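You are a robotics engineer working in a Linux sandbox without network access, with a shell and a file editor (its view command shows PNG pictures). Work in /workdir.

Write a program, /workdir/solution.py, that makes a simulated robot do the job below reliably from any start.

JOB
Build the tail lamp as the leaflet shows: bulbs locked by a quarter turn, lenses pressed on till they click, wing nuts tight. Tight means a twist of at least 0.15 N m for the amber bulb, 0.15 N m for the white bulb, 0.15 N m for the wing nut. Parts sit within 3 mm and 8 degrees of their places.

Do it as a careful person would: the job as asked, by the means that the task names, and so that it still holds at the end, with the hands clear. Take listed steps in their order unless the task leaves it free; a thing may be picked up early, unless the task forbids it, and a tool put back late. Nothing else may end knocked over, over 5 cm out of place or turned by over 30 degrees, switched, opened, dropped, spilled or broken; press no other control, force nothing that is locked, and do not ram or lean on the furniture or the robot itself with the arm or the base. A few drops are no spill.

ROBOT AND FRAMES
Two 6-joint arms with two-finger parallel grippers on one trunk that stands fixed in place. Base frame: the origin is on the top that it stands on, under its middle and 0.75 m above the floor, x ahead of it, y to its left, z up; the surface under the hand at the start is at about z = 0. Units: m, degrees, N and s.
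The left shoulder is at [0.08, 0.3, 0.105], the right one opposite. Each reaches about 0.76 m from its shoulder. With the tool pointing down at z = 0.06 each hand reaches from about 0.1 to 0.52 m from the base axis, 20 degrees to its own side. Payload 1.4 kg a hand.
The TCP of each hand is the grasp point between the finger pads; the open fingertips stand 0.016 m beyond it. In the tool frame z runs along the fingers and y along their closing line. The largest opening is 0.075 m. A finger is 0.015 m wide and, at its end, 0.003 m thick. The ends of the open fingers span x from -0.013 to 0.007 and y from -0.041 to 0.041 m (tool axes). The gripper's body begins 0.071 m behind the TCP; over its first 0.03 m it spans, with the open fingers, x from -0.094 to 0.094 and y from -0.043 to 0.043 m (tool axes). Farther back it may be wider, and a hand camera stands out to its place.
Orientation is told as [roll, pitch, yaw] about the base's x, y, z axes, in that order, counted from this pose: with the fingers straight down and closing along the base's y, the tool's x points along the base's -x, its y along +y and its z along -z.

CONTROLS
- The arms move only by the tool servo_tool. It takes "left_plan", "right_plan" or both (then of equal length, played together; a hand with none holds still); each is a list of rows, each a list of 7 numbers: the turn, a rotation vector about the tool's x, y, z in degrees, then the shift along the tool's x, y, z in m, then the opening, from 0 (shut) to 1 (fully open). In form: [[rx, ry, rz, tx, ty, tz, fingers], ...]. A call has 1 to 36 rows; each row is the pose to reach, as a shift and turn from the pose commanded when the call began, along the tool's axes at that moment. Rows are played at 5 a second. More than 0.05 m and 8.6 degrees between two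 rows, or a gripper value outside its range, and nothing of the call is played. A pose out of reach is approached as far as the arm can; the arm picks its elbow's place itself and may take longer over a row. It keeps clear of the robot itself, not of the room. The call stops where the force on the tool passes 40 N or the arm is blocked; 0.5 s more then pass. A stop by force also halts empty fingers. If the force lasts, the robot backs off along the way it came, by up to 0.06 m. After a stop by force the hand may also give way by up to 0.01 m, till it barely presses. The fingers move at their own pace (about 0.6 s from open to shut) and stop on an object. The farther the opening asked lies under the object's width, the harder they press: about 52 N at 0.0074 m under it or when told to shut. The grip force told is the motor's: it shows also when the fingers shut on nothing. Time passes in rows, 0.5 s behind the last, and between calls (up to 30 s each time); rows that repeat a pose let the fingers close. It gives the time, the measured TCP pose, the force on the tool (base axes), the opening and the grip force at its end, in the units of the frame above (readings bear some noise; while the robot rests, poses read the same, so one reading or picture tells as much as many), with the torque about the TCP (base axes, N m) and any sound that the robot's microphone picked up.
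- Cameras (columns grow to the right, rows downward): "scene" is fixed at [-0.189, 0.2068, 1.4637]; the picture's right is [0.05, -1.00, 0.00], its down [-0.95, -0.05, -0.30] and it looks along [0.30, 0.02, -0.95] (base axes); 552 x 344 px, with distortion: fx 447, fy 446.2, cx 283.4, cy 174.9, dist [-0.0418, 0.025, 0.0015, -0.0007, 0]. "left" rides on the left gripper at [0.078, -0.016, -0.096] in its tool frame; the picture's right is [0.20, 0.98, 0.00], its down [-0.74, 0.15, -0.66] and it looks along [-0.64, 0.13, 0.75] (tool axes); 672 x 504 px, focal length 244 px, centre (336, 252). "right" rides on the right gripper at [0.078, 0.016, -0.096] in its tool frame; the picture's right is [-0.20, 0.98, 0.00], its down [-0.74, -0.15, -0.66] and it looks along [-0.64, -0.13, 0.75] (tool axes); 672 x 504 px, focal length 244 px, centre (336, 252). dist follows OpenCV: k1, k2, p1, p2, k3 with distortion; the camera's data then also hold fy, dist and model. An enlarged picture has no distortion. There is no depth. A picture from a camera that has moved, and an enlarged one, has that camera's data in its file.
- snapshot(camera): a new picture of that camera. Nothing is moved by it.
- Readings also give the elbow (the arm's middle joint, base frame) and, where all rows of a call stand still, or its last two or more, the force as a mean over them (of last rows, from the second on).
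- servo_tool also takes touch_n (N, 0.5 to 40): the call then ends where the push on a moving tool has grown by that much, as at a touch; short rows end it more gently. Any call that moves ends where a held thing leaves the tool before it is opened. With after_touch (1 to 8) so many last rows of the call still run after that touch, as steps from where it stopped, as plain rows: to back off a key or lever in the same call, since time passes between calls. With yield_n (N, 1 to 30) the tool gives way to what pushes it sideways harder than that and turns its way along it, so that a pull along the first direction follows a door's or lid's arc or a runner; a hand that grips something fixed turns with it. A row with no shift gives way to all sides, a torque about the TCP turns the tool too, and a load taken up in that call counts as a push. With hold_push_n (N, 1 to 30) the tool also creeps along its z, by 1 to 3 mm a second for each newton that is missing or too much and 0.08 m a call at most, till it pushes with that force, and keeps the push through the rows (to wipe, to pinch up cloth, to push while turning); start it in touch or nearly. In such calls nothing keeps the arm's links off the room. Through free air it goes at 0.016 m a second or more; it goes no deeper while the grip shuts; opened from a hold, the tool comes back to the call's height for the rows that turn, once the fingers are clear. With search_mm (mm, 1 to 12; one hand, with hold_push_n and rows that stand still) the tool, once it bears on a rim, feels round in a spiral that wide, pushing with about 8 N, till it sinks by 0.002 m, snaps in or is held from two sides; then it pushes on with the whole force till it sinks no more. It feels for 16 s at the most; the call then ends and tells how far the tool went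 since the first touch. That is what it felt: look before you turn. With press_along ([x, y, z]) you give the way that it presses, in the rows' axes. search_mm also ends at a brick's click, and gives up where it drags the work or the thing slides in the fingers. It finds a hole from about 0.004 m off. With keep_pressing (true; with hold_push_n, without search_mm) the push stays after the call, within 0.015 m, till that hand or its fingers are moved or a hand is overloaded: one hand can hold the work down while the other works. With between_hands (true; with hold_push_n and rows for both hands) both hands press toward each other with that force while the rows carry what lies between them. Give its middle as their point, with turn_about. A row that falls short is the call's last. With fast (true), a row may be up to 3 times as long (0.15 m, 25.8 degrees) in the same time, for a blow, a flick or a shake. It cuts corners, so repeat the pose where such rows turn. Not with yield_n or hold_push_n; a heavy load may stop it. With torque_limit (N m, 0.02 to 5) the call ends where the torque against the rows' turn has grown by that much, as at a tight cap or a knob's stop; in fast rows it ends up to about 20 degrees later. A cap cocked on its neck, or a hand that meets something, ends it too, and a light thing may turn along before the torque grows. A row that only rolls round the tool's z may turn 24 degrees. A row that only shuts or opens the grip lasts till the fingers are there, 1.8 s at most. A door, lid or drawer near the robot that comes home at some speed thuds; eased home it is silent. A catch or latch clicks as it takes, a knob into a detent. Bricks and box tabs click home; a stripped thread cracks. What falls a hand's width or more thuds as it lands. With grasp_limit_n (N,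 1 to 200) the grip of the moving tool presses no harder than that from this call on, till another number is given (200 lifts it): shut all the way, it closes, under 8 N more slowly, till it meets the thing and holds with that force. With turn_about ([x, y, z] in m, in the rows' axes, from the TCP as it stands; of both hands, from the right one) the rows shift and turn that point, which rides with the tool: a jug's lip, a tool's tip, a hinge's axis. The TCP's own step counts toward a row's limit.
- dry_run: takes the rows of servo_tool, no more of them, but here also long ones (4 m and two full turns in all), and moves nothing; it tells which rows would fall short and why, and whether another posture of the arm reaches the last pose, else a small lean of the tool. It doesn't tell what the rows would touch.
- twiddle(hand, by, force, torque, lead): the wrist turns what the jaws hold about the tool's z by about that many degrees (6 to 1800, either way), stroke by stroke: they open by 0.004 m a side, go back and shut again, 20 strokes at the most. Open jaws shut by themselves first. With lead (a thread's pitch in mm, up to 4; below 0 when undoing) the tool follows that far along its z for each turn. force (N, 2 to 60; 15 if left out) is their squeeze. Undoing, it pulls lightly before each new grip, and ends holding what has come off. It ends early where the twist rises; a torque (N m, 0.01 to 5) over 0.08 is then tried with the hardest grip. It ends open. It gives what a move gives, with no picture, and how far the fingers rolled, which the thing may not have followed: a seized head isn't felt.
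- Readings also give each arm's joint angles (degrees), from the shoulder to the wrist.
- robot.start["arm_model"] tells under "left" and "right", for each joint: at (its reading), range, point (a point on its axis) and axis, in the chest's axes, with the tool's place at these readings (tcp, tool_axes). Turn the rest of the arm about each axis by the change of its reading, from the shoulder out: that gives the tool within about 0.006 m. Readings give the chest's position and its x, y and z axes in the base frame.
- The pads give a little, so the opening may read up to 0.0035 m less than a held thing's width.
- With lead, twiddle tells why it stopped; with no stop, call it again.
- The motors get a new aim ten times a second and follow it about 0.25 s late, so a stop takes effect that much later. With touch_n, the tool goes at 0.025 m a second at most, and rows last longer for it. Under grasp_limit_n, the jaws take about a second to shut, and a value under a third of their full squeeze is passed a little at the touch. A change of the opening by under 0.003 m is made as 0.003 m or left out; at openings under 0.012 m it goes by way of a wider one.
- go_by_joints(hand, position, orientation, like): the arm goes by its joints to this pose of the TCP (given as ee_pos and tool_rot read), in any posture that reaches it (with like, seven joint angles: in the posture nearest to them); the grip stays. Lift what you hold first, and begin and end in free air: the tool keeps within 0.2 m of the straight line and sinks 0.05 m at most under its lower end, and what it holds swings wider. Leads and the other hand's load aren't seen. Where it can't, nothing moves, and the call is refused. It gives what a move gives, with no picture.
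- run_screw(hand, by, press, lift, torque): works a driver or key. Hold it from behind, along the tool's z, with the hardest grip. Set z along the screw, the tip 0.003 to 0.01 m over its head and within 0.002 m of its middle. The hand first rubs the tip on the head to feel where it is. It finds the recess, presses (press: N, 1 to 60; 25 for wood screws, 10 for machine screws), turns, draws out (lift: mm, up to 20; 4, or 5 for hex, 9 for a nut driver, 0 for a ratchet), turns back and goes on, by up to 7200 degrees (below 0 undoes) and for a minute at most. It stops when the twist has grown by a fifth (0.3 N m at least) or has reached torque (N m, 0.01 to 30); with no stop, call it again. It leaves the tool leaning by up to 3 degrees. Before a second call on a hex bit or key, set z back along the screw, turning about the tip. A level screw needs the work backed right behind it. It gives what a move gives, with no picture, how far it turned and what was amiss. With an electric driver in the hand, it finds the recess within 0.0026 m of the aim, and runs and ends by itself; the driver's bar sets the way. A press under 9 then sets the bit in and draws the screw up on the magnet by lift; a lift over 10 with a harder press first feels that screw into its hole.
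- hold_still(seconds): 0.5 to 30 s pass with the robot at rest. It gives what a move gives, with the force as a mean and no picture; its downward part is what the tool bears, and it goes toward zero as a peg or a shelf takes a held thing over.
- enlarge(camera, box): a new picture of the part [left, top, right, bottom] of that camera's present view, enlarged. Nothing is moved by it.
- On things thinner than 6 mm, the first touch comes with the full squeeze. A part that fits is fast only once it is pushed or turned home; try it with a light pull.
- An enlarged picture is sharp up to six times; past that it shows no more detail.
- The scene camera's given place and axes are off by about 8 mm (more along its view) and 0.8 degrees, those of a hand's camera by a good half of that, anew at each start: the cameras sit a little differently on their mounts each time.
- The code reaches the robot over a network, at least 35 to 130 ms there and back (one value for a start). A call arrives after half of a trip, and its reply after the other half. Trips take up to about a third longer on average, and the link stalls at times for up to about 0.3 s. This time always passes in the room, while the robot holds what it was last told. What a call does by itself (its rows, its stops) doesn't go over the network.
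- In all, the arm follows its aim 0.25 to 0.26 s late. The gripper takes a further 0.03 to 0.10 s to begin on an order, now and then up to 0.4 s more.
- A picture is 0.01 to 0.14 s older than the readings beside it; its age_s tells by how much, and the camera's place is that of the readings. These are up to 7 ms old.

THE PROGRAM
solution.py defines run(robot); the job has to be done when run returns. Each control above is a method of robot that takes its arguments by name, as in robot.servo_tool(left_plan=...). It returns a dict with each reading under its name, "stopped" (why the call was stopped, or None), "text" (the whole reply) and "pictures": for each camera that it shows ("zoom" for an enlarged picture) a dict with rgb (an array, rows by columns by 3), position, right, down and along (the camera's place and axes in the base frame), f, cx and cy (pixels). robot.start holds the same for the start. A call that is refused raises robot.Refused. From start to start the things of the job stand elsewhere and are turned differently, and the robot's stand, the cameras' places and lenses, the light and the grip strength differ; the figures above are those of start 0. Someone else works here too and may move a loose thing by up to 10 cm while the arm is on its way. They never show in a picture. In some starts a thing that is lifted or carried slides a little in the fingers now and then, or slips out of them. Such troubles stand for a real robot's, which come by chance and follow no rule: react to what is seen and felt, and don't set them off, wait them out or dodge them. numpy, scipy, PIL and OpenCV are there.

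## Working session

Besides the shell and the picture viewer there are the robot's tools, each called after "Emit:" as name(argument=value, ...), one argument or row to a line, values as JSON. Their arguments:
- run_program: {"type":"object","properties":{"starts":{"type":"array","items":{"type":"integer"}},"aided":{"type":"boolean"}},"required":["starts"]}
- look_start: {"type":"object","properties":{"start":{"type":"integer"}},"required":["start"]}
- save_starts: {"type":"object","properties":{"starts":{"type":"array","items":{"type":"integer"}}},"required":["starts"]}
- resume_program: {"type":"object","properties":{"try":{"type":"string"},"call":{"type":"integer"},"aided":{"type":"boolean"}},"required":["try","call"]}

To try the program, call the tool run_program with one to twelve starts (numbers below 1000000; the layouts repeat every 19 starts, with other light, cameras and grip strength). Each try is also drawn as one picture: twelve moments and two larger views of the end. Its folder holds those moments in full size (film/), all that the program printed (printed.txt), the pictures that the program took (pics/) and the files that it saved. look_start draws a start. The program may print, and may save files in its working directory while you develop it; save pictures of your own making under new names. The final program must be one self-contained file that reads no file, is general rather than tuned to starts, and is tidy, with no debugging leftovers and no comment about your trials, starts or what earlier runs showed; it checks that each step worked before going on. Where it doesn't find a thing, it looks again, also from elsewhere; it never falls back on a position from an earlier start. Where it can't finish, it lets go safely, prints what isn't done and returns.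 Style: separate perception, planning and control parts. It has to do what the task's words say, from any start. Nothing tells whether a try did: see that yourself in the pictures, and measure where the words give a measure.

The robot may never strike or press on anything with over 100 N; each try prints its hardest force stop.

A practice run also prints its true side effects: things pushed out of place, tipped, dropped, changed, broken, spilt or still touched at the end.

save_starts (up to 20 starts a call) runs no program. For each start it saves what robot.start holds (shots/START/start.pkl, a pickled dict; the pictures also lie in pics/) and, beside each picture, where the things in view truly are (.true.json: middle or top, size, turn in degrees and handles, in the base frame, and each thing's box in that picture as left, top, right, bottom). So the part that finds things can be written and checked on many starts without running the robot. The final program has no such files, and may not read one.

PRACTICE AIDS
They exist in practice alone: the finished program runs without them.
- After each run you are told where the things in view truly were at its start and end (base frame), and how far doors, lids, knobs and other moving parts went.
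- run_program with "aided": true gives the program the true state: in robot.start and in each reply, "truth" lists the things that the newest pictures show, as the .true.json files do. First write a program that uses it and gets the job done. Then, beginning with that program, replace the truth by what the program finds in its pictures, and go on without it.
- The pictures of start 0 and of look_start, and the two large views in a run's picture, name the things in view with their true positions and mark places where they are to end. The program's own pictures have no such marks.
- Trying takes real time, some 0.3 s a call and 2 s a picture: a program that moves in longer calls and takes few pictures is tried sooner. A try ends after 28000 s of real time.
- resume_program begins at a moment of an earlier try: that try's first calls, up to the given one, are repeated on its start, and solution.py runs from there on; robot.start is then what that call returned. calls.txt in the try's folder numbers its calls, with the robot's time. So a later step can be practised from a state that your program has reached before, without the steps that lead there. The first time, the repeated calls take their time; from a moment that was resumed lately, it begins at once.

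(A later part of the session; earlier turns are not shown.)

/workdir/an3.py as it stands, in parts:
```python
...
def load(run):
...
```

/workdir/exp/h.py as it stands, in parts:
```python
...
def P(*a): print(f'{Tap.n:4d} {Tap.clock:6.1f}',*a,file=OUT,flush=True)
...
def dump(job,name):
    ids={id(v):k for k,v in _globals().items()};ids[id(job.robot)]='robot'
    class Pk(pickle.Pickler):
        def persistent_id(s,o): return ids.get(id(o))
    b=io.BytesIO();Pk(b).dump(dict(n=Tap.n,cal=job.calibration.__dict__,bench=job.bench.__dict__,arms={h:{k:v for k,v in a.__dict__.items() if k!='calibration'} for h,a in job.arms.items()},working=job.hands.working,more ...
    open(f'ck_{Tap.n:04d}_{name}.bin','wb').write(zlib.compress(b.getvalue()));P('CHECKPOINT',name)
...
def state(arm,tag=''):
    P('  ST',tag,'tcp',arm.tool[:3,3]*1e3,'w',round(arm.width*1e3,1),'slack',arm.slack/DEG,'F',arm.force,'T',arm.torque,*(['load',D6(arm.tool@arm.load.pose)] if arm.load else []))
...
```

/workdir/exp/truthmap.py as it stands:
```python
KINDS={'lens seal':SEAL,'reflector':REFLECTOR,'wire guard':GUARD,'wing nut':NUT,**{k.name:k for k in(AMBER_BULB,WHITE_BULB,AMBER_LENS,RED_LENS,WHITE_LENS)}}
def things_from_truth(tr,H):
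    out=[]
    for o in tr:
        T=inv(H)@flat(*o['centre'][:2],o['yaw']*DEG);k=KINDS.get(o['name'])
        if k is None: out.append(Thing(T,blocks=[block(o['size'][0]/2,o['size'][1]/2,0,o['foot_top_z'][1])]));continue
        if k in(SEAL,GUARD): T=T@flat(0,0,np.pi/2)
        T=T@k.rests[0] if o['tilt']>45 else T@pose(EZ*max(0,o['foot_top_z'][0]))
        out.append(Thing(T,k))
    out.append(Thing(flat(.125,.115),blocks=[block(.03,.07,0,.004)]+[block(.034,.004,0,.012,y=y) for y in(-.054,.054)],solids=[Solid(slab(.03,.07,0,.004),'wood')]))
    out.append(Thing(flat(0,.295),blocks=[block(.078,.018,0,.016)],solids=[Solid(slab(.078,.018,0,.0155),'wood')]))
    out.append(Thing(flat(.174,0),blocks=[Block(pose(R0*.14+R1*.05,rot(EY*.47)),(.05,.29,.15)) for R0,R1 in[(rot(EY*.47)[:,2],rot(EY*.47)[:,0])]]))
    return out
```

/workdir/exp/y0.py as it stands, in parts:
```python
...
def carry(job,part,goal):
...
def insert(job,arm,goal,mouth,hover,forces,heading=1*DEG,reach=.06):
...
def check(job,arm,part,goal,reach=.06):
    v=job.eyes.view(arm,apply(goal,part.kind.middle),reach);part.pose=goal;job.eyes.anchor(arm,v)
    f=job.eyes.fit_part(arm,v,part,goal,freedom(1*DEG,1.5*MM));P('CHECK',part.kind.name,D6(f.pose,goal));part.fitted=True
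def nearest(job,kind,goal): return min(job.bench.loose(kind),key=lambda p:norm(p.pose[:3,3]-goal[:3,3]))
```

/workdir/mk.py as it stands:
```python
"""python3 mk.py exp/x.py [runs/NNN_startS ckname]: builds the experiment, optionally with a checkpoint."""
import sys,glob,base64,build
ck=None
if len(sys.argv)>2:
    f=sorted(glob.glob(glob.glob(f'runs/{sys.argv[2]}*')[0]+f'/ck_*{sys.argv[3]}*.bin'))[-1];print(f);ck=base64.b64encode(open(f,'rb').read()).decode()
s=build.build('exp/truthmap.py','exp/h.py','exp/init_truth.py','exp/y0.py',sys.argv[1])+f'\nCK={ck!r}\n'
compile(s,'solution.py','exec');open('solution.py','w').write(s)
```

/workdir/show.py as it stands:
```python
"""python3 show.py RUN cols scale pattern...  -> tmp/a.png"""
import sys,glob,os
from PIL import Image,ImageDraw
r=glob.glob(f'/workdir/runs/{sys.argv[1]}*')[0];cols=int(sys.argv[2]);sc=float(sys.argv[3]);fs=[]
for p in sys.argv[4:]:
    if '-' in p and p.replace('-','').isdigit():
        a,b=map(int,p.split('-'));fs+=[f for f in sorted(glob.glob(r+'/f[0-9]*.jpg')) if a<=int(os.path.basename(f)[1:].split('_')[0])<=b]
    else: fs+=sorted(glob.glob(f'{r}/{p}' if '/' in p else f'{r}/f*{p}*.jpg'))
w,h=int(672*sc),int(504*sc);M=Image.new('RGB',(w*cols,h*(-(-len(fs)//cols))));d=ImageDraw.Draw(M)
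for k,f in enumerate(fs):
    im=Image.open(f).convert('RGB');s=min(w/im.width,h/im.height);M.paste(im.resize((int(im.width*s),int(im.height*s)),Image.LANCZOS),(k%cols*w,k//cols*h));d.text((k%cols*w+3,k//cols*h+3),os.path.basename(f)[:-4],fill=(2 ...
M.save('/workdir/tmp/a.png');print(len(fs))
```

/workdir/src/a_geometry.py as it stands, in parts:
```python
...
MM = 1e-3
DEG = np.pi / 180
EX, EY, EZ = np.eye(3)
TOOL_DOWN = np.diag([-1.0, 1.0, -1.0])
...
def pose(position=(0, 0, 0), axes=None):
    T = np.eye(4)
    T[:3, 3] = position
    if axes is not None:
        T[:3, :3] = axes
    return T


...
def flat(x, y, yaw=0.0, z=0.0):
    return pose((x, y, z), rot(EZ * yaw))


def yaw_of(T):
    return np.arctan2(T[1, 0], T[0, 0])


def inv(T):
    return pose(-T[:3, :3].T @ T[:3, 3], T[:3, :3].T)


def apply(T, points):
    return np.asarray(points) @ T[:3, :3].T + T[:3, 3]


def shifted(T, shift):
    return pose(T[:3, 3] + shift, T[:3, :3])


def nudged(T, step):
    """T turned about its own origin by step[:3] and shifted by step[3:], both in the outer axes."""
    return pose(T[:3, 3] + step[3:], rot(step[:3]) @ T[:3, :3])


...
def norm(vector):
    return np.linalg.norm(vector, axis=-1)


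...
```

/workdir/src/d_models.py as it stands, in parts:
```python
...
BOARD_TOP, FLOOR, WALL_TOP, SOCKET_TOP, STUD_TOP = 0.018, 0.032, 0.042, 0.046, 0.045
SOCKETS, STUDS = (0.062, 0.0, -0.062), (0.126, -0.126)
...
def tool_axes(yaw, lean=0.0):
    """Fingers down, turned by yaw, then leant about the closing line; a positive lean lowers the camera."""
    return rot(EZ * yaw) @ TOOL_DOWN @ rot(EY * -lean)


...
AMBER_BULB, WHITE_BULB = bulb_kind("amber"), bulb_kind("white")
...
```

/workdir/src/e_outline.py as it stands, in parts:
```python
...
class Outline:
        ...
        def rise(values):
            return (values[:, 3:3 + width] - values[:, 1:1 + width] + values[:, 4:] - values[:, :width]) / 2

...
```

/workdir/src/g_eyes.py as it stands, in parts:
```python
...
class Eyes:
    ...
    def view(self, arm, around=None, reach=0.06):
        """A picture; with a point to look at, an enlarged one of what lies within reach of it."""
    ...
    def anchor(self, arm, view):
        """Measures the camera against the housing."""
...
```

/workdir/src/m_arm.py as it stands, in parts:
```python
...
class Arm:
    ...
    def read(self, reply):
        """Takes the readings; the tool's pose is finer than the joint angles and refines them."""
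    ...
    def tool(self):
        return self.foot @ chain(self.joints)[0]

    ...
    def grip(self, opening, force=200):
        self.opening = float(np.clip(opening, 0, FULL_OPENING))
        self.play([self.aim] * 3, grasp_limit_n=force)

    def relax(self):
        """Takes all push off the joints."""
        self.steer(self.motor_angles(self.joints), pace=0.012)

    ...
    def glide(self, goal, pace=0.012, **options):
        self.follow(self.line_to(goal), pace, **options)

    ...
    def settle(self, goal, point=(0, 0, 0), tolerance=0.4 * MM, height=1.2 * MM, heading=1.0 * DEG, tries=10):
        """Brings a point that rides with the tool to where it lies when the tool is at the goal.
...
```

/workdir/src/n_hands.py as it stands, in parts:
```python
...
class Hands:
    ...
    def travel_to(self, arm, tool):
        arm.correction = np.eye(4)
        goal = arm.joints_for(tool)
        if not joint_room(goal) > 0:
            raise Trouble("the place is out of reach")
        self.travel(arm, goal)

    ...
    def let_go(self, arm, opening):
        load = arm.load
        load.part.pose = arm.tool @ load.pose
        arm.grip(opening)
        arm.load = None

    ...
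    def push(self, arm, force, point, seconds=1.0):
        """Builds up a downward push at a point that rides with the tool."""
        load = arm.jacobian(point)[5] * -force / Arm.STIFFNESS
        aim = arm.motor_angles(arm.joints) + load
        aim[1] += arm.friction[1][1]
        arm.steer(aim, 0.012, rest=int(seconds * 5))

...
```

```bash
cd /workdir && cat runs/017*/out.txt | cut -c1-180 | grep -v "fit reflector\|settle \|ST settled" | head -120
```

```text
  75  115.0      fit housing 784 0.97 [ 0.15 -0.01  0.04 -0.54 -0.02 -0.5 ]
  76  117.5   ST over tcp [-0.07 -1.07 57.2 ] w 58.9 slack [ 0.11  1.63  0.69 -0.59 -0.79 -0.64] F [ 0.5 -0.2  3.6] T [ 0.09 -0.03 -0.04]
  77  119.3   ST push5 tcp [-0.52 -1.03 52.77] w 58.9 slack [ 0.04  1.92  0.78 -0.43  0.48  0.1 ] F [-1.2  2.9  3.2] T [ 0.07  0.   -0.03]
  78  121.3   ST push10 tcp [-0.24 -0.82 49.73] w 58.9 slack [-0.02  3.59  1.51 -0.89  0.92 -0.  ] F [ 1.1 -1.3 10.7] T [-0.21 -0.02  0.05]
  79  123.7   ST push20 tcp [-0.31 -0.51 48.17] w 58.5 slack [-0.12  6.66  3.01 -2.1   2.16 -0.03] F [-0.8  1.9 19.9] T [ 0.19 -0.23 -0.01]
  80  126.1   ST push30 tcp [-1.68  1.08 41.76] w 58.5 slack [-0.13  8.68  4.73 -3.69  3.17 -0.07] F [ 0.4  0.6 27.9] T [ 0.13 -0.39 -0.04]
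  83  130.3      fit housing 791 0.96 [-0.05 -0.01 -0.14 -0.66 -0.39  0.12]
  83  130.3      fit seal 450 0.75 [-0.12  0.54 -0.07 -0.31  0.66  0.13]
  83  130.3 CHECK seal [-0.12  0.54 -0.07 -0.32  0.66  0.13]
  83  130.3 CHECKPOINT seal
  83  130.3 HOP reflector left True [   0.      0.    -75.01 -189.18    8.68   22.3 ] [  0.     0.   -45.    -0.49  62.49  55.3 ]
  91  142.3    close_on 
  92  144.3    take 
  92  144.3   ST taken tcp [-189.94    8.08   58.77] w 44.9 slack [-0.38 -1.67 -0.89  0.67  0.35 -0.26] F [ 0.5  0.5 -3.1] T [-0.08  0.02 -0.04] load [  -0.3    -0.19  -75.02 -189.
  92  144.3 CHECKPOINT held
  94  147.3      fit housing 514 0.98 [-0.07 -0.25  0.08 -0.29  0.47 -0.72]
  94  147.3   ST sight tcp [ 1.36 63.21 84.68] w 44.9 slack [ 0.38  1.15  1.07 -0.92  0.38  0.73] F [ 0.6 -1.3  2.2] T [-0.01  0.05  0.07] load [ -0.17  -0.53 -44.78   1.69  62.54 
  96  149.4      fit housing 475 0.97 [-0.12 -0.04 -0.16 -0.75  0.11  0.2 ]
  96  149.4   ST sight tcp [ 1.49 62.78 70.84] w 44.9 slack [-0.63  1.15  0.89 -0.65  0.41  0.61] F [ 1.6 -0.5  2.5] T [0.05 0.06 0.06] load [ -0.21  -0.69 -44.85   2.02  62.15  48
  98  150.8      fit housing 469 0.97 [ 0.07  0.11 -0.    0.01  0.1   0.16]
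  98  150.8   ST sight tcp [ 0.04 62.08 70.24] w 44.9 slack [-0.41  0.24  0.22  0.09  0.21 -0.04] F [-0.2  2.   0.1] T [-0.03  0.01 -0.01] load [ -0.64  -0.38 -44.68   0.52  61.41 
  99  153.1    sink 0.0038280379677868084
  99  153.1   ST sunk tcp [-0.14 62.   66.42] w 44.9 slack [-0.35  1.6   0.22  0.17  0.12  0.05] F [0.8 1.  3.2] T [-0.01  0.06  0.  ] load [ -0.36   0.11 -44.65   0.21  61.5   44.
 100  154.3   ST push3 tcp [-0.05 61.75 63.13] w 44.9 slack [ 0.05  1.33  0.45 -0.33 -0.07 -0.08] F [-0.6  0.8  1.1] T [0.04 0.06 0.02] load [ -0.18   0.45 -44.79   0.21  61.36  41
 101  156.1   ST glid tcp [ 0.06 62.09 53.43] w 44.9 slack [-0.11 -1.69  0.63 -0.27  0.74  0.01] F [ 8.2 -6.2  1.8] T [-0.03  0.1  -0.01] load [ -0.35  -0.07 -44.75   0.48  61.57  
 105  160.5      fit housing 637 0.97 [-0.05  0.09 -0.03 -0.04 -0.08  0.45]
 105  160.5 CHECK reflector [ 0.59 -0.06  0.08  0.01  0.48 -0.08]
 105  160.5 CHECKPOINT refl
 105  160.5 HOP reflector right True [   0.      0.     78.01 -203.15  -74.68   22.3 ] [  0.     0.   -15.    -0.68   0.18  55.3 ]
 114  177.1    close_on 
 115  178.9    take 
 115  178.9   ST taken tcp [-204.63  -78.82   56.54] w 44.9 slack [ 0.35 -1.09 -1.16  0.69 -0.33  0.28] F [ 0.8  0.  -3. ] T [0.05 0.05 0.04] load [  -0.1     0.16   78.29 -204.63 
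 115  178.9 CHECKPOINT held
 117  182.9      fit housing 545 0.97 [-0.13 -0.19 -0.   -0.81 -1.05 -0.84]
 117  182.9   ST sight tcp [ 1.17 -1.36 85.78] w 44.9 slack [-0.35  1.28 -1.35  0.66  0.83  0.96] F [-7.5 -5.9 -2.7] T [ 0.02 -0.13  0.04] load [  0.03  -0.08 -14.98   1.46  -1.08 
 119  185.2      fit housing 582 0.98 [ 0.08 -0.1   0.05 -0.11  0.16  0.34]
 119  185.2   ST sight tcp [-0.75 -0.03 69.53] w 44.9 slack [ 0.58 -1.52  1.02 -0.87  0.86  0.55] F [5.9 4.3 1.4] T [-0.11  0.02  0.06] load [  0.07   0.03 -15.2   -0.44   0.3   47
 125  190.7      fit housing 582 0.98 [-0.03 -0.06  0.06 -0.53  0.44 -0.01]
 125  190.7   ST sight tcp [-0.03 -0.56 70.46] w 44.9 slack [ 0.25 -0.18  0.23  0.14  0.21 -0.04] F [ 2.2  1.6 -0.2] T [ 0.02 -0.02 -0.01] load [  0.05  -0.37 -14.96   0.45  -0.23 
 130  195.0      fit housing 585 0.98 [ 0.07  0.02 -0.04  0.37 -0.08  0.01]
 130  195.0   ST sight tcp [-0.32 -0.18 70.52] w 44.9 slack [ 0.29 -0.24  0.23 -0.17  0.26  0.12] F [1.2 1.3 0.3] T [-0.05  0.    0.01] load [  0.16  -0.27 -14.7    0.11   0.21  48
 131  197.7    sink 0.0037594673640866244
 131  197.7   ST sunk tcp [-0.39 -0.61 66.77] w 44.9 slack [ 0.33  1.61  0.18 -0.1   0.24  0.19] F [-0.7 -2.3  2.2] T [-0.03  0.01  0.01] load [ -0.24   0.1  -14.67  -0.11  -0.35  
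 132  198.9   ST push3 tcp [-0.67 -0.83 66.64] w 44.9 slack [-0.01  1.84  0.5  -0.35 -0.32 -0.04] F [-3.2 -4.3  2.2] T [0.02 0.01 0.01] load [ -0.35   0.13 -14.69  -0.42  -0.62  44
 133  200.1   ST push6 tcp [ 0.08 -1.25 55.18] w 44.9 slack [ 0.03  0.95  0.94 -0.12 -0.51 -0.05] F [-1.5 -0.3  2.5] T [-0.01  0.07  0.04] load [ -1.51   0.84 -14.76   0.    -1.45 
 134  201.9   ST glid tcp [-0.09 -1.   53.66] w 44.9 slack [ 0.01 -1.42  1.15 -1.02  1.09  0.66] F [7.5 5.3 2.7] T [-0.07  0.03  0.06] load [ -0.44   0.02 -14.98   0.2   -0.83  31.
 138  206.3      fit housing 684 0.98 [-0.12  0.07 -0.07  0.11 -0.1  -0.02]
 138  206.3 CHECK reflector [ 0.2  -0.3   0.15  0.09 -0.19 -0.42]
 138  206.3 CHECKPOINT refl
 138  206.3 HOP reflector left True [ -1.05 -14.98  -7.95 145.26 276.53  22.22] [ -5.89 -14.22 -44.74  -2.67 -59.33  55.22]
 149  227.5    close_on 
 150  229.3    take 
 150  229.3   ST taken tcp [144.96 276.58  49.64] w 44.9 slack [ 0.27 -1.61 -1.4   1.06 -0.1  -0.26] F [-0.8 -0.4 -3.9] T [-0.01 -0.06 -0.01] load [  0.02   0.62  -7.78 148.78 276.
 150  229.3 CHECKPOINT held
 152  233.5      fit housing 478 0.97 [-0.03 -0.12 -0.05 -0.49  0.02 -0.68]
 152  233.5   ST sight tcp [ -2.75 -59.66  88.93] w 44.9 slack [-0.49 -0.71  1.24 -1.12  0.67 -0.66] F [ 4.5 -4.7  2. ] T [ 0.04  0.1  -0.07] load [ -0.79  -0.56 -44.9    0.34 -62.
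 154  235.8      fit housing 452 0.96 [-0.06 -0.01  0.02  0.1   0.35  0.2 ]
 154  235.8   ST sight tcp [ -2.84 -58.24  68.04] w 44.9 slack [-0.65 -0.69  0.48 -0.62  0.64 -0.51] F [ 1.5 -0.6 -0.8] T [ 0.    0.07 -0.05] load [ -0.2   -0.28 -44.73   0.29 -61.
 165  246.2      fit housing 415 0.96 [ 0.02  0.02 -0.15 -0.44 -0.28 -0.06]
 165  246.2   ST sight tcp [ -2.1  -59.13  70.16] w 44.9 slack [-0.23  0.01  0.12  0.28 -0.19  0.03] F [ 1.4 -1.1  1. ] T [-0.01  0.02  0.01] load [ -0.34  -0.9  -44.87   1.26 -62.
 170  250.6      fit housing 453 0.96 [-0.02  0.02  0.02  0.01  0.04  0.19]
 170  250.6   ST sight tcp [ -2.73 -59.14  70.11] w 44.9 slack [-0.22  0.    0.17 -0.13  0.2  -0.27] F [-0.7  1.9 -0.5] T [-0.02 -0.02  0.02] load [ -0.44  -0.76 -45.49   0.56 -62.
 171  253.4    sink 0.004827813228259641
 171  253.4   ST sunk tcp [ -2.75 -59.09  65.32] w 44.9 slack [-0.2   1.47  0.13 -0.    0.15 -0.25] F [-2.2  3.7  1.5] T [0.05 0.03 0.  ] load [ -0.14  -0.33 -45.47   0.45 -62.09  
 172  254.6   ST push3 tcp [ -2.46 -58.95  63.03] w 44.9 slack [-0.02  2.    0.3   0.55 -0.08 -0.  ] F [ 0.3 -0.8  2.4] T [0.05 0.03 0.02] load [ -0.03  -0.27 -45.44   0.73 -61.9  
 173  256.4   ST glid tcp [ -2.41 -59.38  53.72] w 44.9 slack [-0.08  0.78  1.3  -1.13 -0.08 -0.65] F [ 0.9 -1.5  2.9] T [ 0.03  0.05 -0.03] load [  0.09   0.16 -44.9    0.68 -62.2
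 177  260.4      fit housing 608 0.91 [ 0.06 -0.03  0.09  0.27 -0.25 -0.29]
 177  260.4 CHECK reflector [-0.18  0.02  0.17 -0.28  0.02  0.08]
 177  260.4 CHECKPOINT refl
 177  260.4 END
```

```bash
cd /workdir && cat >> exp/y0.py <<'E'
def tru(job,arm,name,near):
    r=arm.robot.snapshot(camera=arm.side);B=job.calibration.base
    os=[o for o in r.get('truth',[]) if name in o['name']]
    if not os: P('  TRUTH none');return
    o=min(os,key=lambda o:norm(apply(B,o['centre'])-near));P('  TRUTH',o['name'],apply(B,o['centre'])*1e3,'yaw',o['yaw'],'tilt',o['tilt'],o['foot_top_z'],'toolyaw',round(yaw_of(arm.tool@pose(axes=TOOL_DOWN))/DEG,1))
E
cat > exp/y4.py <<'E'
def experiment(job):
    H=job.hands
    for y,kind in zip(SOCKETS,(AMBER_BULB,WHITE_BULB,WHITE_BULB)):
        goal=flat(0,y,0,FLOOR);part=nearest(job,kind,goal)
        arm,goal=carry(job,part,shifted(goal,EZ*.001));goal[2,3]=FLOOR;pt=arm.load.pose[:3,3];dump(job,'held')
        insert(job,arm,goal,.014,.015,(3,6),5*DEG);tru(job,arm,'bulb',goal[:3,3])
        arm.glide(shifted(goal,EZ*.001)@inv(arm.load.pose),.006);state(arm,'glid');tru(job,arm,'bulb',goal[:3,3])
        H.push(arm,6,pt);state(arm,'push');tru(job,arm,'bulb',goal[:3,3]);arm.relax()
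        job.hands.let_go(arm,.040);job.hands.rise(arm,.035);tru(job,arm,'bulb',goal[:3,3]);check(job,arm,part,goal);dump(job,'bulb')
E
python3 mk.py exp/y4.py 017 refl
```

```text
runs/017_start17/ck_0177_refl.bin
```

Emit:
resume_program(
  try="017_start17",
  call=177,
  aided=true,
)

```text
start 17: the program ran to its end; ended at 501 s after 196 calls; force stops 0; side effects: none; picture: runs/018_start17/film.png
truly, at the start (base frame, m): lens seal middle [0.455, 0.095, 0.014], turned -90.0 degrees; reflector middle [0.127, -0.094, 0.007], turned -162.0 degrees; reflector middle [0.479, 0.256, 0.007], turned -113.0 degrees; reflector middle [0.141, -0.012, 0.007], turned 15.0 degrees; wire guard middle [0.435, -0.196, 0.032], turned -86.0 degrees; amber bulb middle [0.243, 0.372, 0.011], turned 152.0 degrees; white bulb middle [0.322, 0.373, 0.011], turned 46.0 degrees; white bulb middle [0.398, 0.233, 0.011], turned -179.0 degrees; amber lens middle [0.305, -0.319, 0.026], turned -134.0 degrees; red lens middle [0.317, -0.466, 0.026], turned -62.0 degrees; white lens middle [0.194, -0.177, 0.026], turned -82.0 degrees; wing nut middle [0.254, -0.049, 0.009], turned -77.0 degrees; wing nut middle [0.209, -0.054, 0.007], turned 27.0 degrees; slider block middle [0.42, -0.545, 0.009], turned -90.0 degrees; slider block middle [0.36, -0.545, 0.009], turned -90.0 degrees; cross pin middle [0.281, -0.545, 0.015], turned -90.0 degrees
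truly, at the end (base frame, m): lens seal middle [0.329, -0.019, 0.034], turned -90.0 degrees; reflector middle [0.33, -0.02, 0.039], turned 105.0 degrees; reflector middle [0.33, -0.082, 0.039], turned -150.0 degrees; reflector middle [0.33, 0.042, 0.039], turned 45.0 degrees; wire guard middle [0.435, -0.196, 0.032], turned -86.0 degrees; amber bulb middle [0.33, 0.042, 0.058], turned 152.0 degrees; white bulb middle [0.33, -0.082, 0.058], turned -150.0 degrees; white bulb middle [0.33, -0.02, 0.058], turned 167.0 degrees; amber lens middle [0.305, -0.319, 0.026], turned -134.0 degrees; red lens middle [0.317, -0.466, 0.026], turned -62.0 degrees; white lens middle [0.194, -0.177, 0.026], turned -82.0 degrees; wing nut middle [0.209, -0.054, 0.007], turned 27.0 degrees; cross pin middle [0.281, -0.545, 0.015], turned -90.0 degrees; tail lamp leaflet middle [0.605, -0.008, 0.133], turned -88.0 degrees; slider block middle [0.36, -0.545, 0.009], turned -90.0 degrees; slider block middle [0.42, -0.545, 0.009], turned -90.0 degrees
```

```bash
cd /workdir && cat runs/018*/out.txt | sed 's/slack \[[^]]*\]//; s/ T \[[^]]*\]//' | cut -c1-180 | grep -v "fit housing\|settle \|ST settled" | head -120
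```

```text
 177    0.0 HOP amber bulb left True [ 15.39  15.87 -87.29 -89.65 380.49  21.  ] [-23.52 -56.77 -40.73  -5.37  67.37  68.85]
 179  265.3      fit amber_bulb 196 0.47 [ 0.07 -0.   -5.58  6.19 -1.62 -3.21]
 182  268.3      fit amber_bulb 196 0.47 [ 0.04  0.05  1.03 -0.61  0.55 -1.23]
 185  273.7    close_on 
 186  275.4    take 
 186  275.4   ST taken tcp [-86.41 379.54  55.34] w 24.2  F [-0.7 -1.6 -4. ] load [ 63.49  60.75 -75.9  -84.88 413.34  42.26]
 186  275.4 CHECKPOINT held
 188  280.1      fit amber_bulb 67 0.43 [-0.32 -0.01  0.01  0.08  0.43 -0.44]
 188  280.1      fit amber_bulb 66 0.58 [-9.29  0.09 -0.31 -0.69 -0.66 -1.47]
 188  280.1   ST sight tcp [-1.46 67.4  94.49] w 24.2  F [1.7 0.4 2.5] load [ -9.42  -3.09 -45.97   2.22  58.34  57.68]
 190  282.9      fit amber_bulb 72 0.6 [-0.07  0.06  0.   -0.12 -0.02  0.3 ]
 190  282.9      fit amber_bulb 73 0.81 [ 3.59  5.51  0.82 -1.3   0.71  0.69]
 190  282.9   ST sight tcp [-2.93 65.97 88.26] w 24.2  F [-3.9  4.7 -2.7] load [  1.26   5.43 -44.14  -1.16  64.93  51.39]
 194  287.9      fit amber_bulb 46 0.85 [ 0.03  0.09  0.01 -0.11  0.25 -0.46]
 194  287.9      fit amber_bulb 47 0.87 [ 1.    1.18  0.2  -0.73  0.67 -0.44]
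 194  287.9   ST sight tcp [-5.8  64.84 86.64] w 24.2  F [ 1.6 -1.4  0.2] load [ -0.09  -0.06 -45.13  -1.32  61.9   49.69]
 203  296.2      fit amber_bulb 50 0.7 [ 0.01  0.03  0.   -0.11  0.19 -0.37]
 203  296.2      fit amber_bulb 48 0.88 [ 0.11  0.13 -0.1  -0.8   0.68 -0.53]
 203  296.2   ST sight tcp [-3.87 63.78 87.07] w 24.2  F [ 0.1  0.4 -0.2] load [ -0.04  -0.26 -44.73   0.01  61.5   49.62]
 204  298.5    sink 0.004290156343097817
 204  298.5   ST sunk tcp [-4.57 63.51 82.85] w 24.2  F [-0.9  3.   3. ] load [  0.34   0.36 -44.78  -0.97  61.6   45.36]
 205  299.9   ST push3 tcp [-4.15 63.72 82.69] w 24.2  F [-0.1  1.7  5.5] load [  0.49   0.32 -44.82  -0.49  61.89  45.21]
 206  301.3   ST push6 tcp [-3.55 64.4  82.11] w 24.2  F [-1.   1.1  8. ] load [  0.64   0.32 -44.75   0.14  62.66  44.62]
 207  301.3      fit amber_bulb 39 0.92 [ 0.13  0.01  0.   -0.02  0.08 -0.05]
 207  301.3      fit amber_bulb 40 0.9 [ 1.11  1.18  0.13 -0.39  0.36 -0.08]
 207  301.3   ST sight tcp [-4.48 63.68 83.16] w 24.2  F [-1.   1.1  8. ] load [  0.34   0.28 -44.84  -0.85  61.79  45.63]
 211  306.1      fit amber_bulb 61 0.77 [-0.03 -0.03 -0.   -0.09  0.19 -0.34]
 211  306.1      fit amber_bulb 64 0.8 [ 0.25  0.12 -0.03 -0.68  0.59 -0.4 ]
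 211  306.1   ST sight tcp [-1.18 65.48 98.05] w 24.2  F [-0.4 -2.2 -3.2] load [ -0.04   0.21 -45.17   2.29  63.53  60.18]
 213  308.7      fit amber_bulb 45 0.89 [ 0.07 -0.01 -0.    0.03  0.01  0.12]
 213  308.7      fit amber_bulb 47 0.87 [ 0.04 -0.26 -0.16  0.01  0.01  0.15]
 213  308.7   ST sight tcp [-3.49 64.24 87.46] w 24.2  F [0.7 1.  3.8] load [  0.12  -0.59 -44.57   0.55  62.22  49.77]
 217  311.9      fit amber_bulb 47 0.83 [ 0.03 -0.   -0.   -0.02  0.   -0.  ]
 217  311.9      fit amber_bulb 46 0.89 [ 0.21  0.14 -0.07  0.01 -0.03  0.05]
 217  311.9   ST sight tcp [-3.61 64.28 87.51] w 24.2  F [-0.7  1.8  1.1] load [ -0.07  -0.56 -44.29   0.35  62.17  49.81]
 219  313.2      fit amber_bulb 41 0.83 [ 0.06  0.03 -0.   -0.01 -0.01 -0.02]
 219  313.2      fit amber_bulb 40 0.8 [ 1.06  1.34  0.12  0.09 -0.07  0.13]
 219  313.2   ST sight tcp [-3.53 64.09 86.43] w 24.2  F [1.9 0.  1.5] load [  0.02  -0.39 -44.39   0.35  62.04  48.71]
 223  318.6    sink 0.004757521062480896
 223  318.6   ST sunk tcp [-3.18 63.2  81.98] w 24.2  F [-2.4  2.   0.6] load [  0.38   0.06 -44.46   0.51  61.47  44.23]
 224  320.0   ST push3 tcp [-1.79 63.9  81.23] w 24.2  F [0.1 1.3 3.2] load [  0.65  -0.02 -44.18   2.03  62.33  43.49]
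 225  321.4   ST push6 tcp [-1.35 64.5  75.55] w 24.2  F [ 1.8 -2.6  3.6] load [  1.17   0.66 -44.07   2.19  63.41  37.76]
 226  321.4   TRUTH amber bulb [-0.19 59.58 61.  ] yaw 152.0 tilt 1 [0.038, 0.084] toolyaw -58.0
 227  324.1   ST glid tcp [-1.46 63.51 72.21] w 24.2  F [-4.7  1.3  8. ] load [  0.29  -0.16 -44.01   2.35  61.69  34.48]
 228  324.1   TRUTH amber bulb [-0.19 59.58 58.  ] yaw 152.0 tilt 0 [0.035, 0.081] toolyaw -57.6
 229  326.6   ST push tcp [-0.86 64.67 71.92] w 24.2  F [-4.   4.6  8.7] load [  0.65  -0.4  -43.98   3.19  63.02  34.2 ]
 230  326.6   TRUTH amber bulb [-0.19 59.58 58.  ] yaw 152.0 tilt 0 [0.035, 0.081] toolyaw -58.3
 234  331.9   TRUTH amber bulb [-0.19 59.58 58.  ] yaw 152.0 tilt 0 [0.036, 0.081] toolyaw -57.6
 235  331.9      fit amber_bulb 79 0.76 [-0.47  0.36 -0.05  3.56 -0.75  2.38]
 235  331.9 CHECK amber bulb [-0.47  0.36 -0.05  3.43 -0.92  2.39]
 235  331.9 CHECKPOINT bulb
 235  331.9 HOP white bulb left False [ -0.    -0.   -57.36  71.47 246.91  21.03] [  -0.      0.    -90.01 -131.05  127.36   21.03]
 237  336.6      fit white_bulb 198 0.78 [ 0.23  0.22  0.21  4.76 -1.05  1.25]
 240  339.6      fit white_bulb 197 0.76 [ 0.28  0.18 -0.    0.23 -0.4   1.35]
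 243  345.0    close_on 
 244  347.0    take 
 244  347.0   ST taken tcp [ 75.25 246.22  52.06] w 24.2  F [ 0.7 -0.3 -2.6] load [ 38.97  74.06 -47.58  58.41 271.52  39.57]
 246  350.2      fit white_bulb 144 0.65 [ 0.58 -0.03 -0.47  0.77  0.09 -0.15]
 246  350.2      fit white_bulb 143 0.68 [ 3.03  0.11 -0.16  0.73 -0.05  0.08]
 248  354.0    sink 0.0018814886708362396
 251  358.2    put_down 
 251  358.2 HOP white bulb left True [  15.69   15.69  -89.01 -132.36  124.22   21.  ] [-15.7  -58.58 -27.19  -6.58   3.8   68.85]
 253  360.2      fit white_bulb 197 0.66 [ 0.17  0.09  1.94 -0.31  0.87 -2.38]
 256  363.2      fit white_bulb 194 0.57 [ 0.16  0.01 -0.21  0.52 -0.57 -1.  ]
 259  368.6    close_on 
 260  370.4    take 
 260  370.4   ST taken tcp [-131.13  122.16   55.72] w 24.2  F [-0.4 -0.4 -2.6] load [  60.61   62.52  -72.16 -132.26  156.93   42.08]
 260  370.4 CHECKPOINT held
 263  375.8      fit white_bulb 54 0.57 [ 0.26 -0.04 -0.02  0.27  0.93 -0.31]
 263  375.8      fit white_bulb 68 0.85 [ 1.   -0.13 -0.15 -2.31  2.08 -1.05]
 263  375.8   ST sight tcp [-3.47  4.06 95.74] w 24.2  F [-0.8 -1.1  3. ] load [  1.36   0.56 -30.78   0.39   3.03  58.01]
 265  378.1      fit white_bulb 55 0.82 [-0.06  0.02 -0.   -0.03 -0.08 -0.02]
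 265  378.1      fit white_bulb 56 0.82 [-0.01  0.38 -0.06  0.08 -0.11 -0.05]
 265  378.1   ST sight tcp [-3.25  3.32 88.1 ] w 24.2  F [0.4 0.4 3.4] load [ -0.3   -0.26 -30.13   0.84   1.09  50.41]
 271  383.4      fit white_bulb 46 0.83 [ 0.05 -0.   -0.01  0.04 -0.07 -0.02]
 271  383.4      fit white_bulb 48 0.79 [ 0.11  0.31 -0.15  0.46 -0.21  0.21]
 271  383.4   ST sight tcp [-3.85  2.4  86.78] w 24.2  F [ 0.7 -0.2  0.8] load [ -0.38  -0.08 -30.51   0.14   0.05  49.06]
 274  385.6      fit white_bulb 49 0.84 [ 0.02 -0.   -0.    0.04 -0.1   0.19]
 274  385.6      fit white_bulb 56 0.8 [ 1.52  4.42 -0.01  0.61 -0.26  0.51]
 274  385.6   ST sight tcp [-4.12  2.09 87.23] w 24.2  F [ 1.3 -0.3  0.1] load [ -0.39  -0.09 -30.42  -0.08  -0.38  49.7 ]
 275  388.1    sink 0.0042284506082627266
 275  388.1   ST sunk tcp [-4.11  2.13 83.07] w 24.2  F [-1.9  2.2  3.1] load [  0.06   0.3  -30.4   -0.23   0.01  45.5 ]
 276  389.5   ST push3 tcp [-3.49  2.7  82.94] w 24.2  F [-2.4  3.6  4.5] load [  0.23   0.22 -30.34   0.47   0.69  45.37]
 277  390.9   ST push6 tcp [-2.81  2.89 82.36] w 24.2  F [-1.3  1.9  8.2] load [  0.33   0.2  -30.31   1.18   0.93  44.79]
 278  390.9      fit white_bulb 43 0.86 [ 0.06  0.02 -0.01  0.03 -0.06 -0.24]
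 278  390.9      fit white_bulb 40 0.85 [ 0.   -0.09 -0.    0.09 -0.07 -0.54]
 278  390.9   ST sight tcp [-4.23  2.47 83.34] w 24.2  F [-1.3  1.9  8.2] load [  0.05   0.2  -30.44  -0.26   0.25  45.54]
 282  395.7      fit white_bulb 67 0.82 [ 0.   -0.04 -0.01  0.02 -0.05 -0.27]
 282  395.7      fit white_bulb 67 0.85 [-0.36 -0.97 -0.05  0.27 -0.16 -0.3 ]
 282  395.7   ST sight tcp [-3.47  2.52 97.17] w 24.2  F [-1.6 -1.2 -4. ] load [  0.19   0.25 -30.43   0.49   0.35  59.09]
 284  398.2      fit white_bulb 62 0.87 [-0.02  0.02 -0.   -0.02 -0.11 -0.07]
 284  398.2      fit white_bulb 56 0.86 [ 1.63  5.22  0.01  0.61 -0.26  0.6 ]
 284  398.2   ST sight tcp [-3.53  1.27 88.77] w 24.2  F [0.9 0.1 3.8] load [ -0.38  -0.57 -29.97   0.86  -1.47  50.7 ]
 287  400.5      fit white_bulb 49 0.8 [-0.01  0.03 -0.   -0.03 -0.07  0.01]
 287  400.5      fit white_bulb 49 0.8 [ 0.46  1.66 -0.05  0.01 -0.05 -0.03]
 287  400.5   ST sight tcp [-4.08  2.89 87.04] w 24.2  F [0.  0.7 1.8] load [ -0.32  -0.25 -29.77   0.1    0.18  48.95]
 289  401.7      fit white_bulb 51 0.76 [-0.    0.02 -0.01  0.02 -0.04 -0.01]
 289  401.7      fit white_bulb 55 0.84 [ 1.46  4.5  -0.05  0.53 -0.16  0.61]
 289  401.7   ST sight tcp [-3.61  2.51 87.89] w 24.2  F [ 1.8 -1.2  1.3] load [ -0.36  -0.54 -30.01   0.76  -0.33  49.82]
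 291  405.0    sink 0.004202716093614729
 291  405.0   ST sunk tcp [-4.32  2.2  83.28] w 24.2  F [-0.8  3.8  2. ] load [ -0.12   0.11 -30.11  -0.32  -0.38  45.15]
 292  406.4   ST push3 tcp [-4.22  1.93 83.21] w 24.2  F [-0.4  2.3  5.9] load [  0.04  -0.02 -30.14  -0.11  -0.58  45.08]
 293  407.8   ST push6 tcp [-3.01  2.57 82.9 ] w 24.2  F [-1.5  1.9  8.5] load [  0.13  -0.07 -30.03   1.15   0.12  44.78]
 294  407.8      fit white_bulb 41 0.88 [ 0.1   0.02 -0.01  0.05 -0.05 -0.17]
 294  407.8      fit white_bulb 41 0.9 [ 0.27  0.65 -0.09  0.28 -0.12 -0.25]
 294  407.8   ST sight tcp [-4.49  1.78 83.65] w 24.2  F [-1.5  1.9  8.5] load [ -0.06   0.01 -30.07  -0.37  -0.86  45.36]
 298  412.7      fit white_bulb 65 0.85 [ 0.03 -0.03 -0.01  0.05 -0.04 -0.09]
 298  412.7      fit white_bulb 65 0.85 [-0.08 -0.29 -0.08  0.23 -0.11 -0.11]
 298  412.7   ST sight tcp [-3.44  2.37 97.29] w 24.2  F [-0.5 -1.2 -4.6] load [  0.27   0.24 -30.45   0.61  -0.09  58.88]
 300  415.3      fit white_bulb 48 0.85 [-0.02  0.03 -0.01  0.04 -0.11  0.18]
 300  415.3      fit white_bulb 48 0.88 [ 0.28  1.1  -0.14  0.38 -0.23  0.15]
 300  415.3   ST sight tcp [-2.99  2.94 87.71] w 24.2  F [1.5 0.9 3.2] load [ -0.4   -0.53 -30.02   1.51  -0.16  49.56]
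 305  419.7      fit white_bulb 48 0.85 [ 0.03 -0.01 -0.01  0.08 -0.01 -0.  ]
 305  419.7      fit white_bulb 47 0.85 [ 0.2   0.77 -0.19  0.37 -0.1  -0.16]
 305  419.7   ST sight tcp [-5.08  4.75 87.07] w 24.2  F [ 0.7 -0.1  0.3] load [ -0.38  -0.24 -30.65  -0.72   1.65  48.89]
 308  422.0      fit white_bulb 49 0.8 [-0.03 -0.01 -0.01  0.03 -0.04 -0.03]
 308  422.0      fit white_bulb 56 0.84 [ 1.35  4.05 -0.13  0.55 -0.16  0.52]
 308  422.0   ST sight tcp [-3.94  2.56 87.64] w 24.2  F [-0.3  0.6 -0.4] load [ -0.72  -0.71 -31.17   0.66  -0.91  49.48]
 311  426.4    sink 0.0037049893061489245
 311  426.4   ST sunk tcp [-3.68  3.09 83.36] w 24.2  F [-0.9  2.3  2.9] load [ -0.22  -0.34 -30.99   0.79   0.02  45.15]
```

```bash
cd /workdir && grep "TRUTH\|CHECK \|HOP\|push6" runs/018*/out.txt | sed 's/slack \[[^]]*\]//; s/ T \[[^]]*\]//' | cut -c1-150 | tail -22; python3 show.py 018 4 0.6 0179_a 0182_a 0188_a 0190_a 0203_a 0207_a 0219_a 0235_a 0246_w 0263_w 0278_w 0294_w
```

```text
 225  321.4   ST push6 tcp [-1.35 64.5  75.55] w 24.2  F [ 1.8 -2.6  3.6] load [  1.17   0.66 -44.07   2.19  63.41  37.76]
 226  321.4   TRUTH amber bulb [-0.19 59.58 61.  ] yaw 152.0 tilt 1 [0.038, 0.084] toolyaw -58.0
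 228  324.1   TRUTH amber bulb [-0.19 59.58 58.  ] yaw 152.0 tilt 0 [0.035, 0.081] toolyaw -57.6
 230  326.6   TRUTH amber bulb [-0.19 59.58 58.  ] yaw 152.0 tilt 0 [0.035, 0.081] toolyaw -58.3
 234  331.9   TRUTH amber bulb [-0.19 59.58 58.  ] yaw 152.0 tilt 0 [0.036, 0.081] toolyaw -57.6
 235  331.9 CHECK amber bulb [-0.47  0.36 -0.05  3.43 -0.92  2.39]
 235  331.9 HOP white bulb left False [ -0.    -0.   -57.36  71.47 246.91  21.03] [  -0.      0.    -90.01 -131.05  127.36   21.03]
 251  358.2 HOP white bulb left True [  15.69   15.69  -89.01 -132.36  124.22   21.  ] [-15.7  -58.58 -27.19  -6.58   3.8   68.85]
 277  390.9   ST push6 tcp [-2.81  2.89 82.36] w 24.2  F [-1.3  1.9  8.2] load [  0.33   0.2  -30.31   1.18   0.93  44.79]
 293  407.8   ST push6 tcp [-3.01  2.57 82.9 ] w 24.2  F [-1.5  1.9  8.5] load [  0.13  -0.07 -30.03   1.15   0.12  44.78]
 313  429.2   ST push6 tcp [-0.54  4.61 75.81] w 24.2  F [ 1.7 -2.9  3.6] load [  0.81  -0.11 -30.39   3.99   2.28  37.56]
 314  429.2   TRUTH white bulb [ 1.64 -3.24 61.  ] yaw 166.0 tilt 1 [0.038, 0.084] toolyaw -29.8
 316  431.7   TRUTH white bulb [ 1.64 -3.24 58.  ] yaw 167.0 tilt 0 [0.036, 0.081] toolyaw -27.8
 318  434.2   TRUTH white bulb [ 1.64 -3.24 58.  ] yaw 167.0 tilt 0 [0.036, 0.081] toolyaw -28.4
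 322  439.6   TRUTH white bulb [ 1.64 -3.24 58.  ] yaw 167.0 tilt 0 [0.036, 0.081] toolyaw -27.2
 323  439.6 CHECK white bulb [ 0.22 -0.09 -0.   -0.63 -1.77  2.16]
 323  439.6 HOP white bulb left True [ -3.85 -41.88 -10.04 -25.63 396.85  18.08] [  53.94    7.1  -156.66   -3.74  -63.     73.12]
 364  492.9   TRUTH white bulb [  2.   -64.56  60.  ] yaw -150.0 tilt 2 [0.037, 0.083] toolyaw -165.5
 366  494.2   TRUTH white bulb [  2.   -64.56  58.  ] yaw -150.0 tilt 0 [0.035, 0.081] toolyaw -165.4
 368  496.3   TRUTH white bulb [  2.   -64.56  58.  ] yaw -150.0 tilt 0 [0.035, 0.081] toolyaw -165.5
 372  501.2   TRUTH white bulb [  2.   -64.56  58.  ] yaw -150.0 tilt 0 [0.036, 0.081] toolyaw -165.9
 373  501.2 CHECK white bulb [0. 0. 0. 0. 0. 0.]
12
```

View /workdir/tmp/a.png

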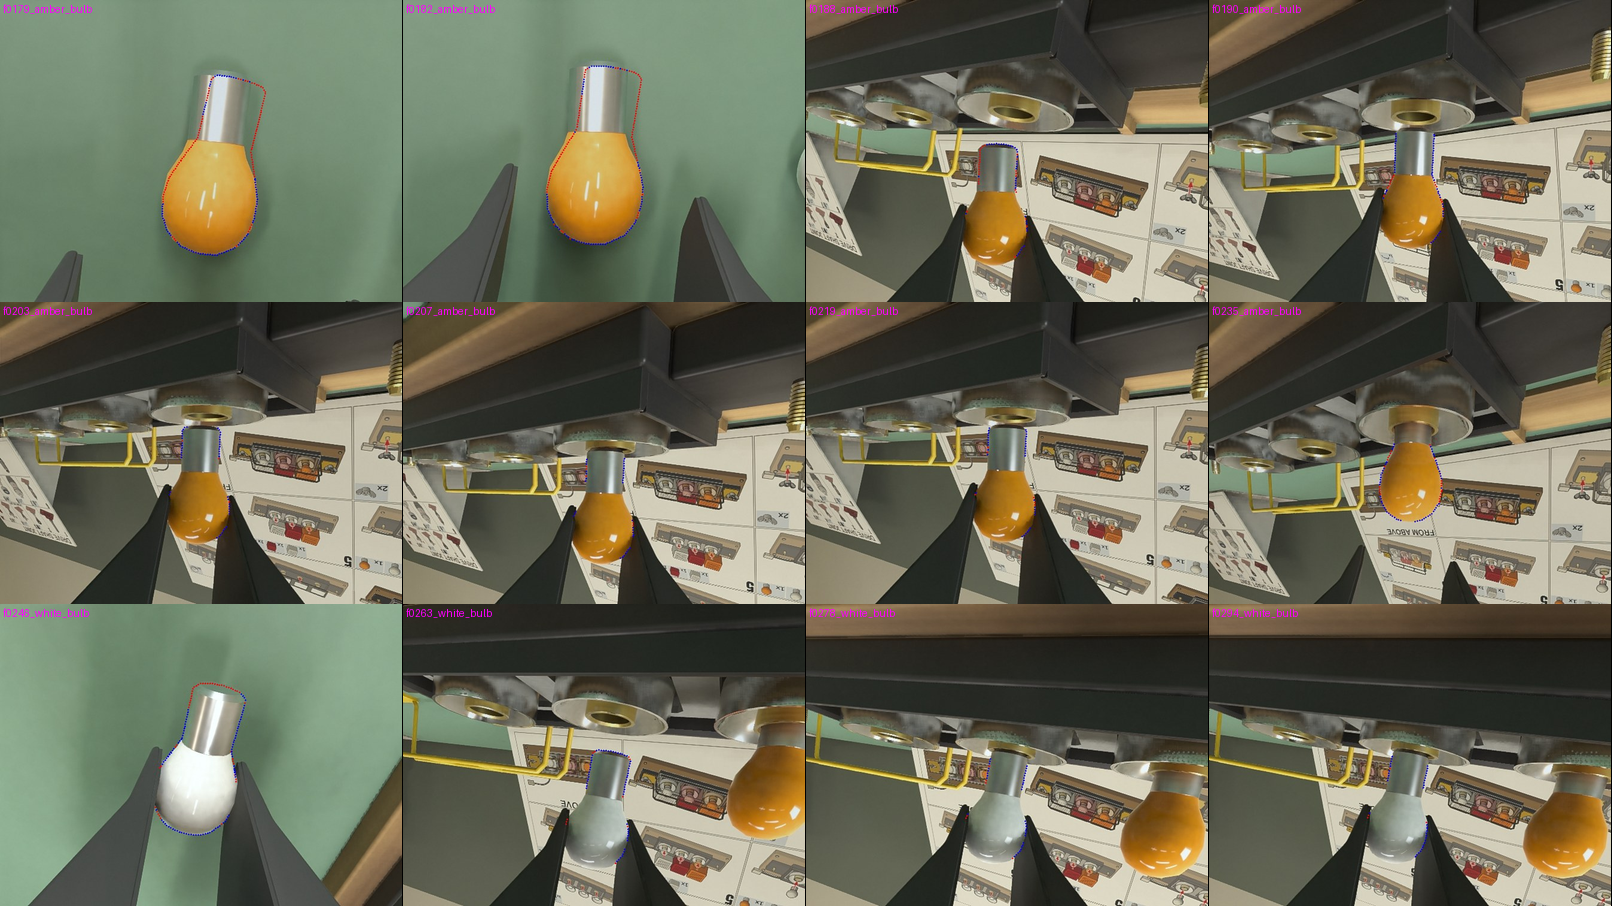

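```bash
cd /workdir && cat > exp/y5.py <<'E'
def over(job,arm,at,yaw,opening):
    arm.opening=opening;T=pose(at,tool_axes(yaw));job.hands.travel_to(arm,shifted(T,EZ*.035))
    job.eyes.anchor(arm,job.eyes.view(arm,at-EZ*.03,.08));arm.glide(T,.008);arm.settle(T,tolerance=1*MM,tries=3);return T
def experiment(job):
    H=job.hands;arm=job.arms['left']
    for y,mode in zip(SOCKETS,('own','twiddle','twist')):
        at=np.array((0,y,.0355+.033+.008));T=over(job,arm,at,-20*DEG,.04);arm.grip(0,25);state(arm,'gripped');tru(job,arm,'bulb',at)
        if mode=='own':
            for k in range(1,8):
                arm.glide(nudged(T,np.r_[0,0,-20*DEG*k,0,0,-.001*min(k,4)]),learn=False,rest=2);state(arm,'turn');tru(job,arm,'bulb',at)
            arm.relax();arm.grip(0,52)
            T=arm.tool
            for k in range(1,3):
                arm.glide(nudged(T,np.r_[0,0,-8*DEG*k,0,0,0]),learn=False,rest=2);state(arm,'hard');tru(job,arm,'bulb',at)
            arm.relax();H.push(arm,-8,(0,0,0));state(arm,'pull');tru(job,arm,'bulb',at);arm.relax()
        elif mode=='twiddle':
            r=arm.robot.twiddle(hand='left',by=150,force=20,torque=.3);arm.read(r);arm.aim,arm.aim_known=arm.reading.copy(),False;state(arm,'tw');tru(job,arm,'bulb',at)
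        else:
            r=arm.robot.servo_tool(left_plan=[[0,0,6*k,0,0,0,0] for k in range(1,24)],hold_push_n=6,torque_limit=.3);arm.read(r);arm.aim,arm.aim_known=arm.reading.copy(),False;state(arm,'tw');tru(job,arm,'bulb',at)
        arm.grip(.04);H.rise(arm,.035);tru(job,arm,'bulb',at)
    dump(job,'turned')
E
python3 mk.py exp/y5.py 018 bulb
```

```text
runs/018_start17/ck_0373_bulb.bin
```

Emit:
resume_program(
  try="018_start17",
  call=373,
  aided=true,
)

```text
start 17: the program ran to its end; ended at 548 s after 34 calls; force stops 0; side effects: none; picture: runs/019_start17/film.png
truly, at the start (base frame, m): lens seal middle [0.455, 0.095, 0.014], turned -90.0 degrees; reflector middle [0.127, -0.094, 0.007], turned -162.0 degrees; reflector middle [0.479, 0.256, 0.007], turned -113.0 degrees; reflector middle [0.141, -0.012, 0.007], turned 15.0 degrees; wire guard middle [0.435, -0.196, 0.032], turned -86.0 degrees; amber bulb middle [0.243, 0.372, 0.011], turned 152.0 degrees; white bulb middle [0.322, 0.373, 0.011], turned 46.0 degrees; white bulb middle [0.398, 0.233, 0.011], turned -179.0 degrees; amber lens middle [0.305, -0.319, 0.026], turned -134.0 degrees; red lens middle [0.317, -0.466, 0.026], turned -62.0 degrees; white lens middle [0.194, -0.177, 0.026], turned -82.0 degrees; wing nut middle [0.254, -0.049, 0.009], turned -77.0 degrees; wing nut middle [0.209, -0.054, 0.007], turned 27.0 degrees; slider block middle [0.42, -0.545, 0.009], turned -90.0 degrees; slider block middle [0.36, -0.545, 0.009], turned -90.0 degrees; cross pin middle [0.281, -0.545, 0.015], turned -90.0 degrees
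truly, at the end (base frame, m): lens seal middle [0.329, -0.019, 0.034], turned -90.0 degrees; reflector middle [0.33, -0.02, 0.039], turned 105.0 degrees; reflector middle [0.33, -0.082, 0.039], turned -150.0 degrees; reflector middle [0.33, 0.042, 0.039], turned 45.0 degrees; wire guard middle [0.435, -0.196, 0.032], turned -86.0 degrees; amber bulb middle [0.33, 0.042, 0.057], turned 62.0 degrees; white bulb middle [0.33, -0.082, 0.058], turned -150.0 degrees; white bulb middle [0.33, -0.02, 0.058], turned 167.0 degrees; amber lens middle [0.305, -0.319, 0.026], turned -134.0 degrees; red lens middle [0.317, -0.466, 0.026], turned -62.0 degrees; white lens middle [0.194, -0.177, 0.026], turned -82.0 degrees; wing nut middle [0.254, -0.049, 0.009], turned -77.0 degrees; wing nut middle [0.209, -0.054, 0.007], turned 27.0 degrees; cross pin middle [0.281, -0.545, 0.015], turned -90.0 degrees; tail lamp leaflet middle [0.605, -0.008, 0.133], turned -88.0 degrees; slider block middle [0.36, -0.545, 0.009], turned -90.0 degrees
on.py", line 1750, in experiment
    at=np.array((0,y,.0355+.033+.008));T=over(job,arm,at,-20*DEG,.04);arm.grip(0,25);state(arm,'gripped');tru(job,arm,'bulb',at)
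                                         ~~~~^^^^^^^^^^^^^^^^^^^^^^^^
  File "solution.py", line 1745, in over
    arm.opening=opening;T=pose(at,tool_axes(yaw));job.hands.travel_to(arm,shifted(T,EZ*.035))
                                                  ~~~~~~~~~~~~~~~~~~~^^^^^^^^^^^^^^^^^^^^^^^^
  File "solution.py", line 1487, in travel_to
    raise Trouble("the place is out of reach")
<run_path>.Trouble: the place is out of reach
```

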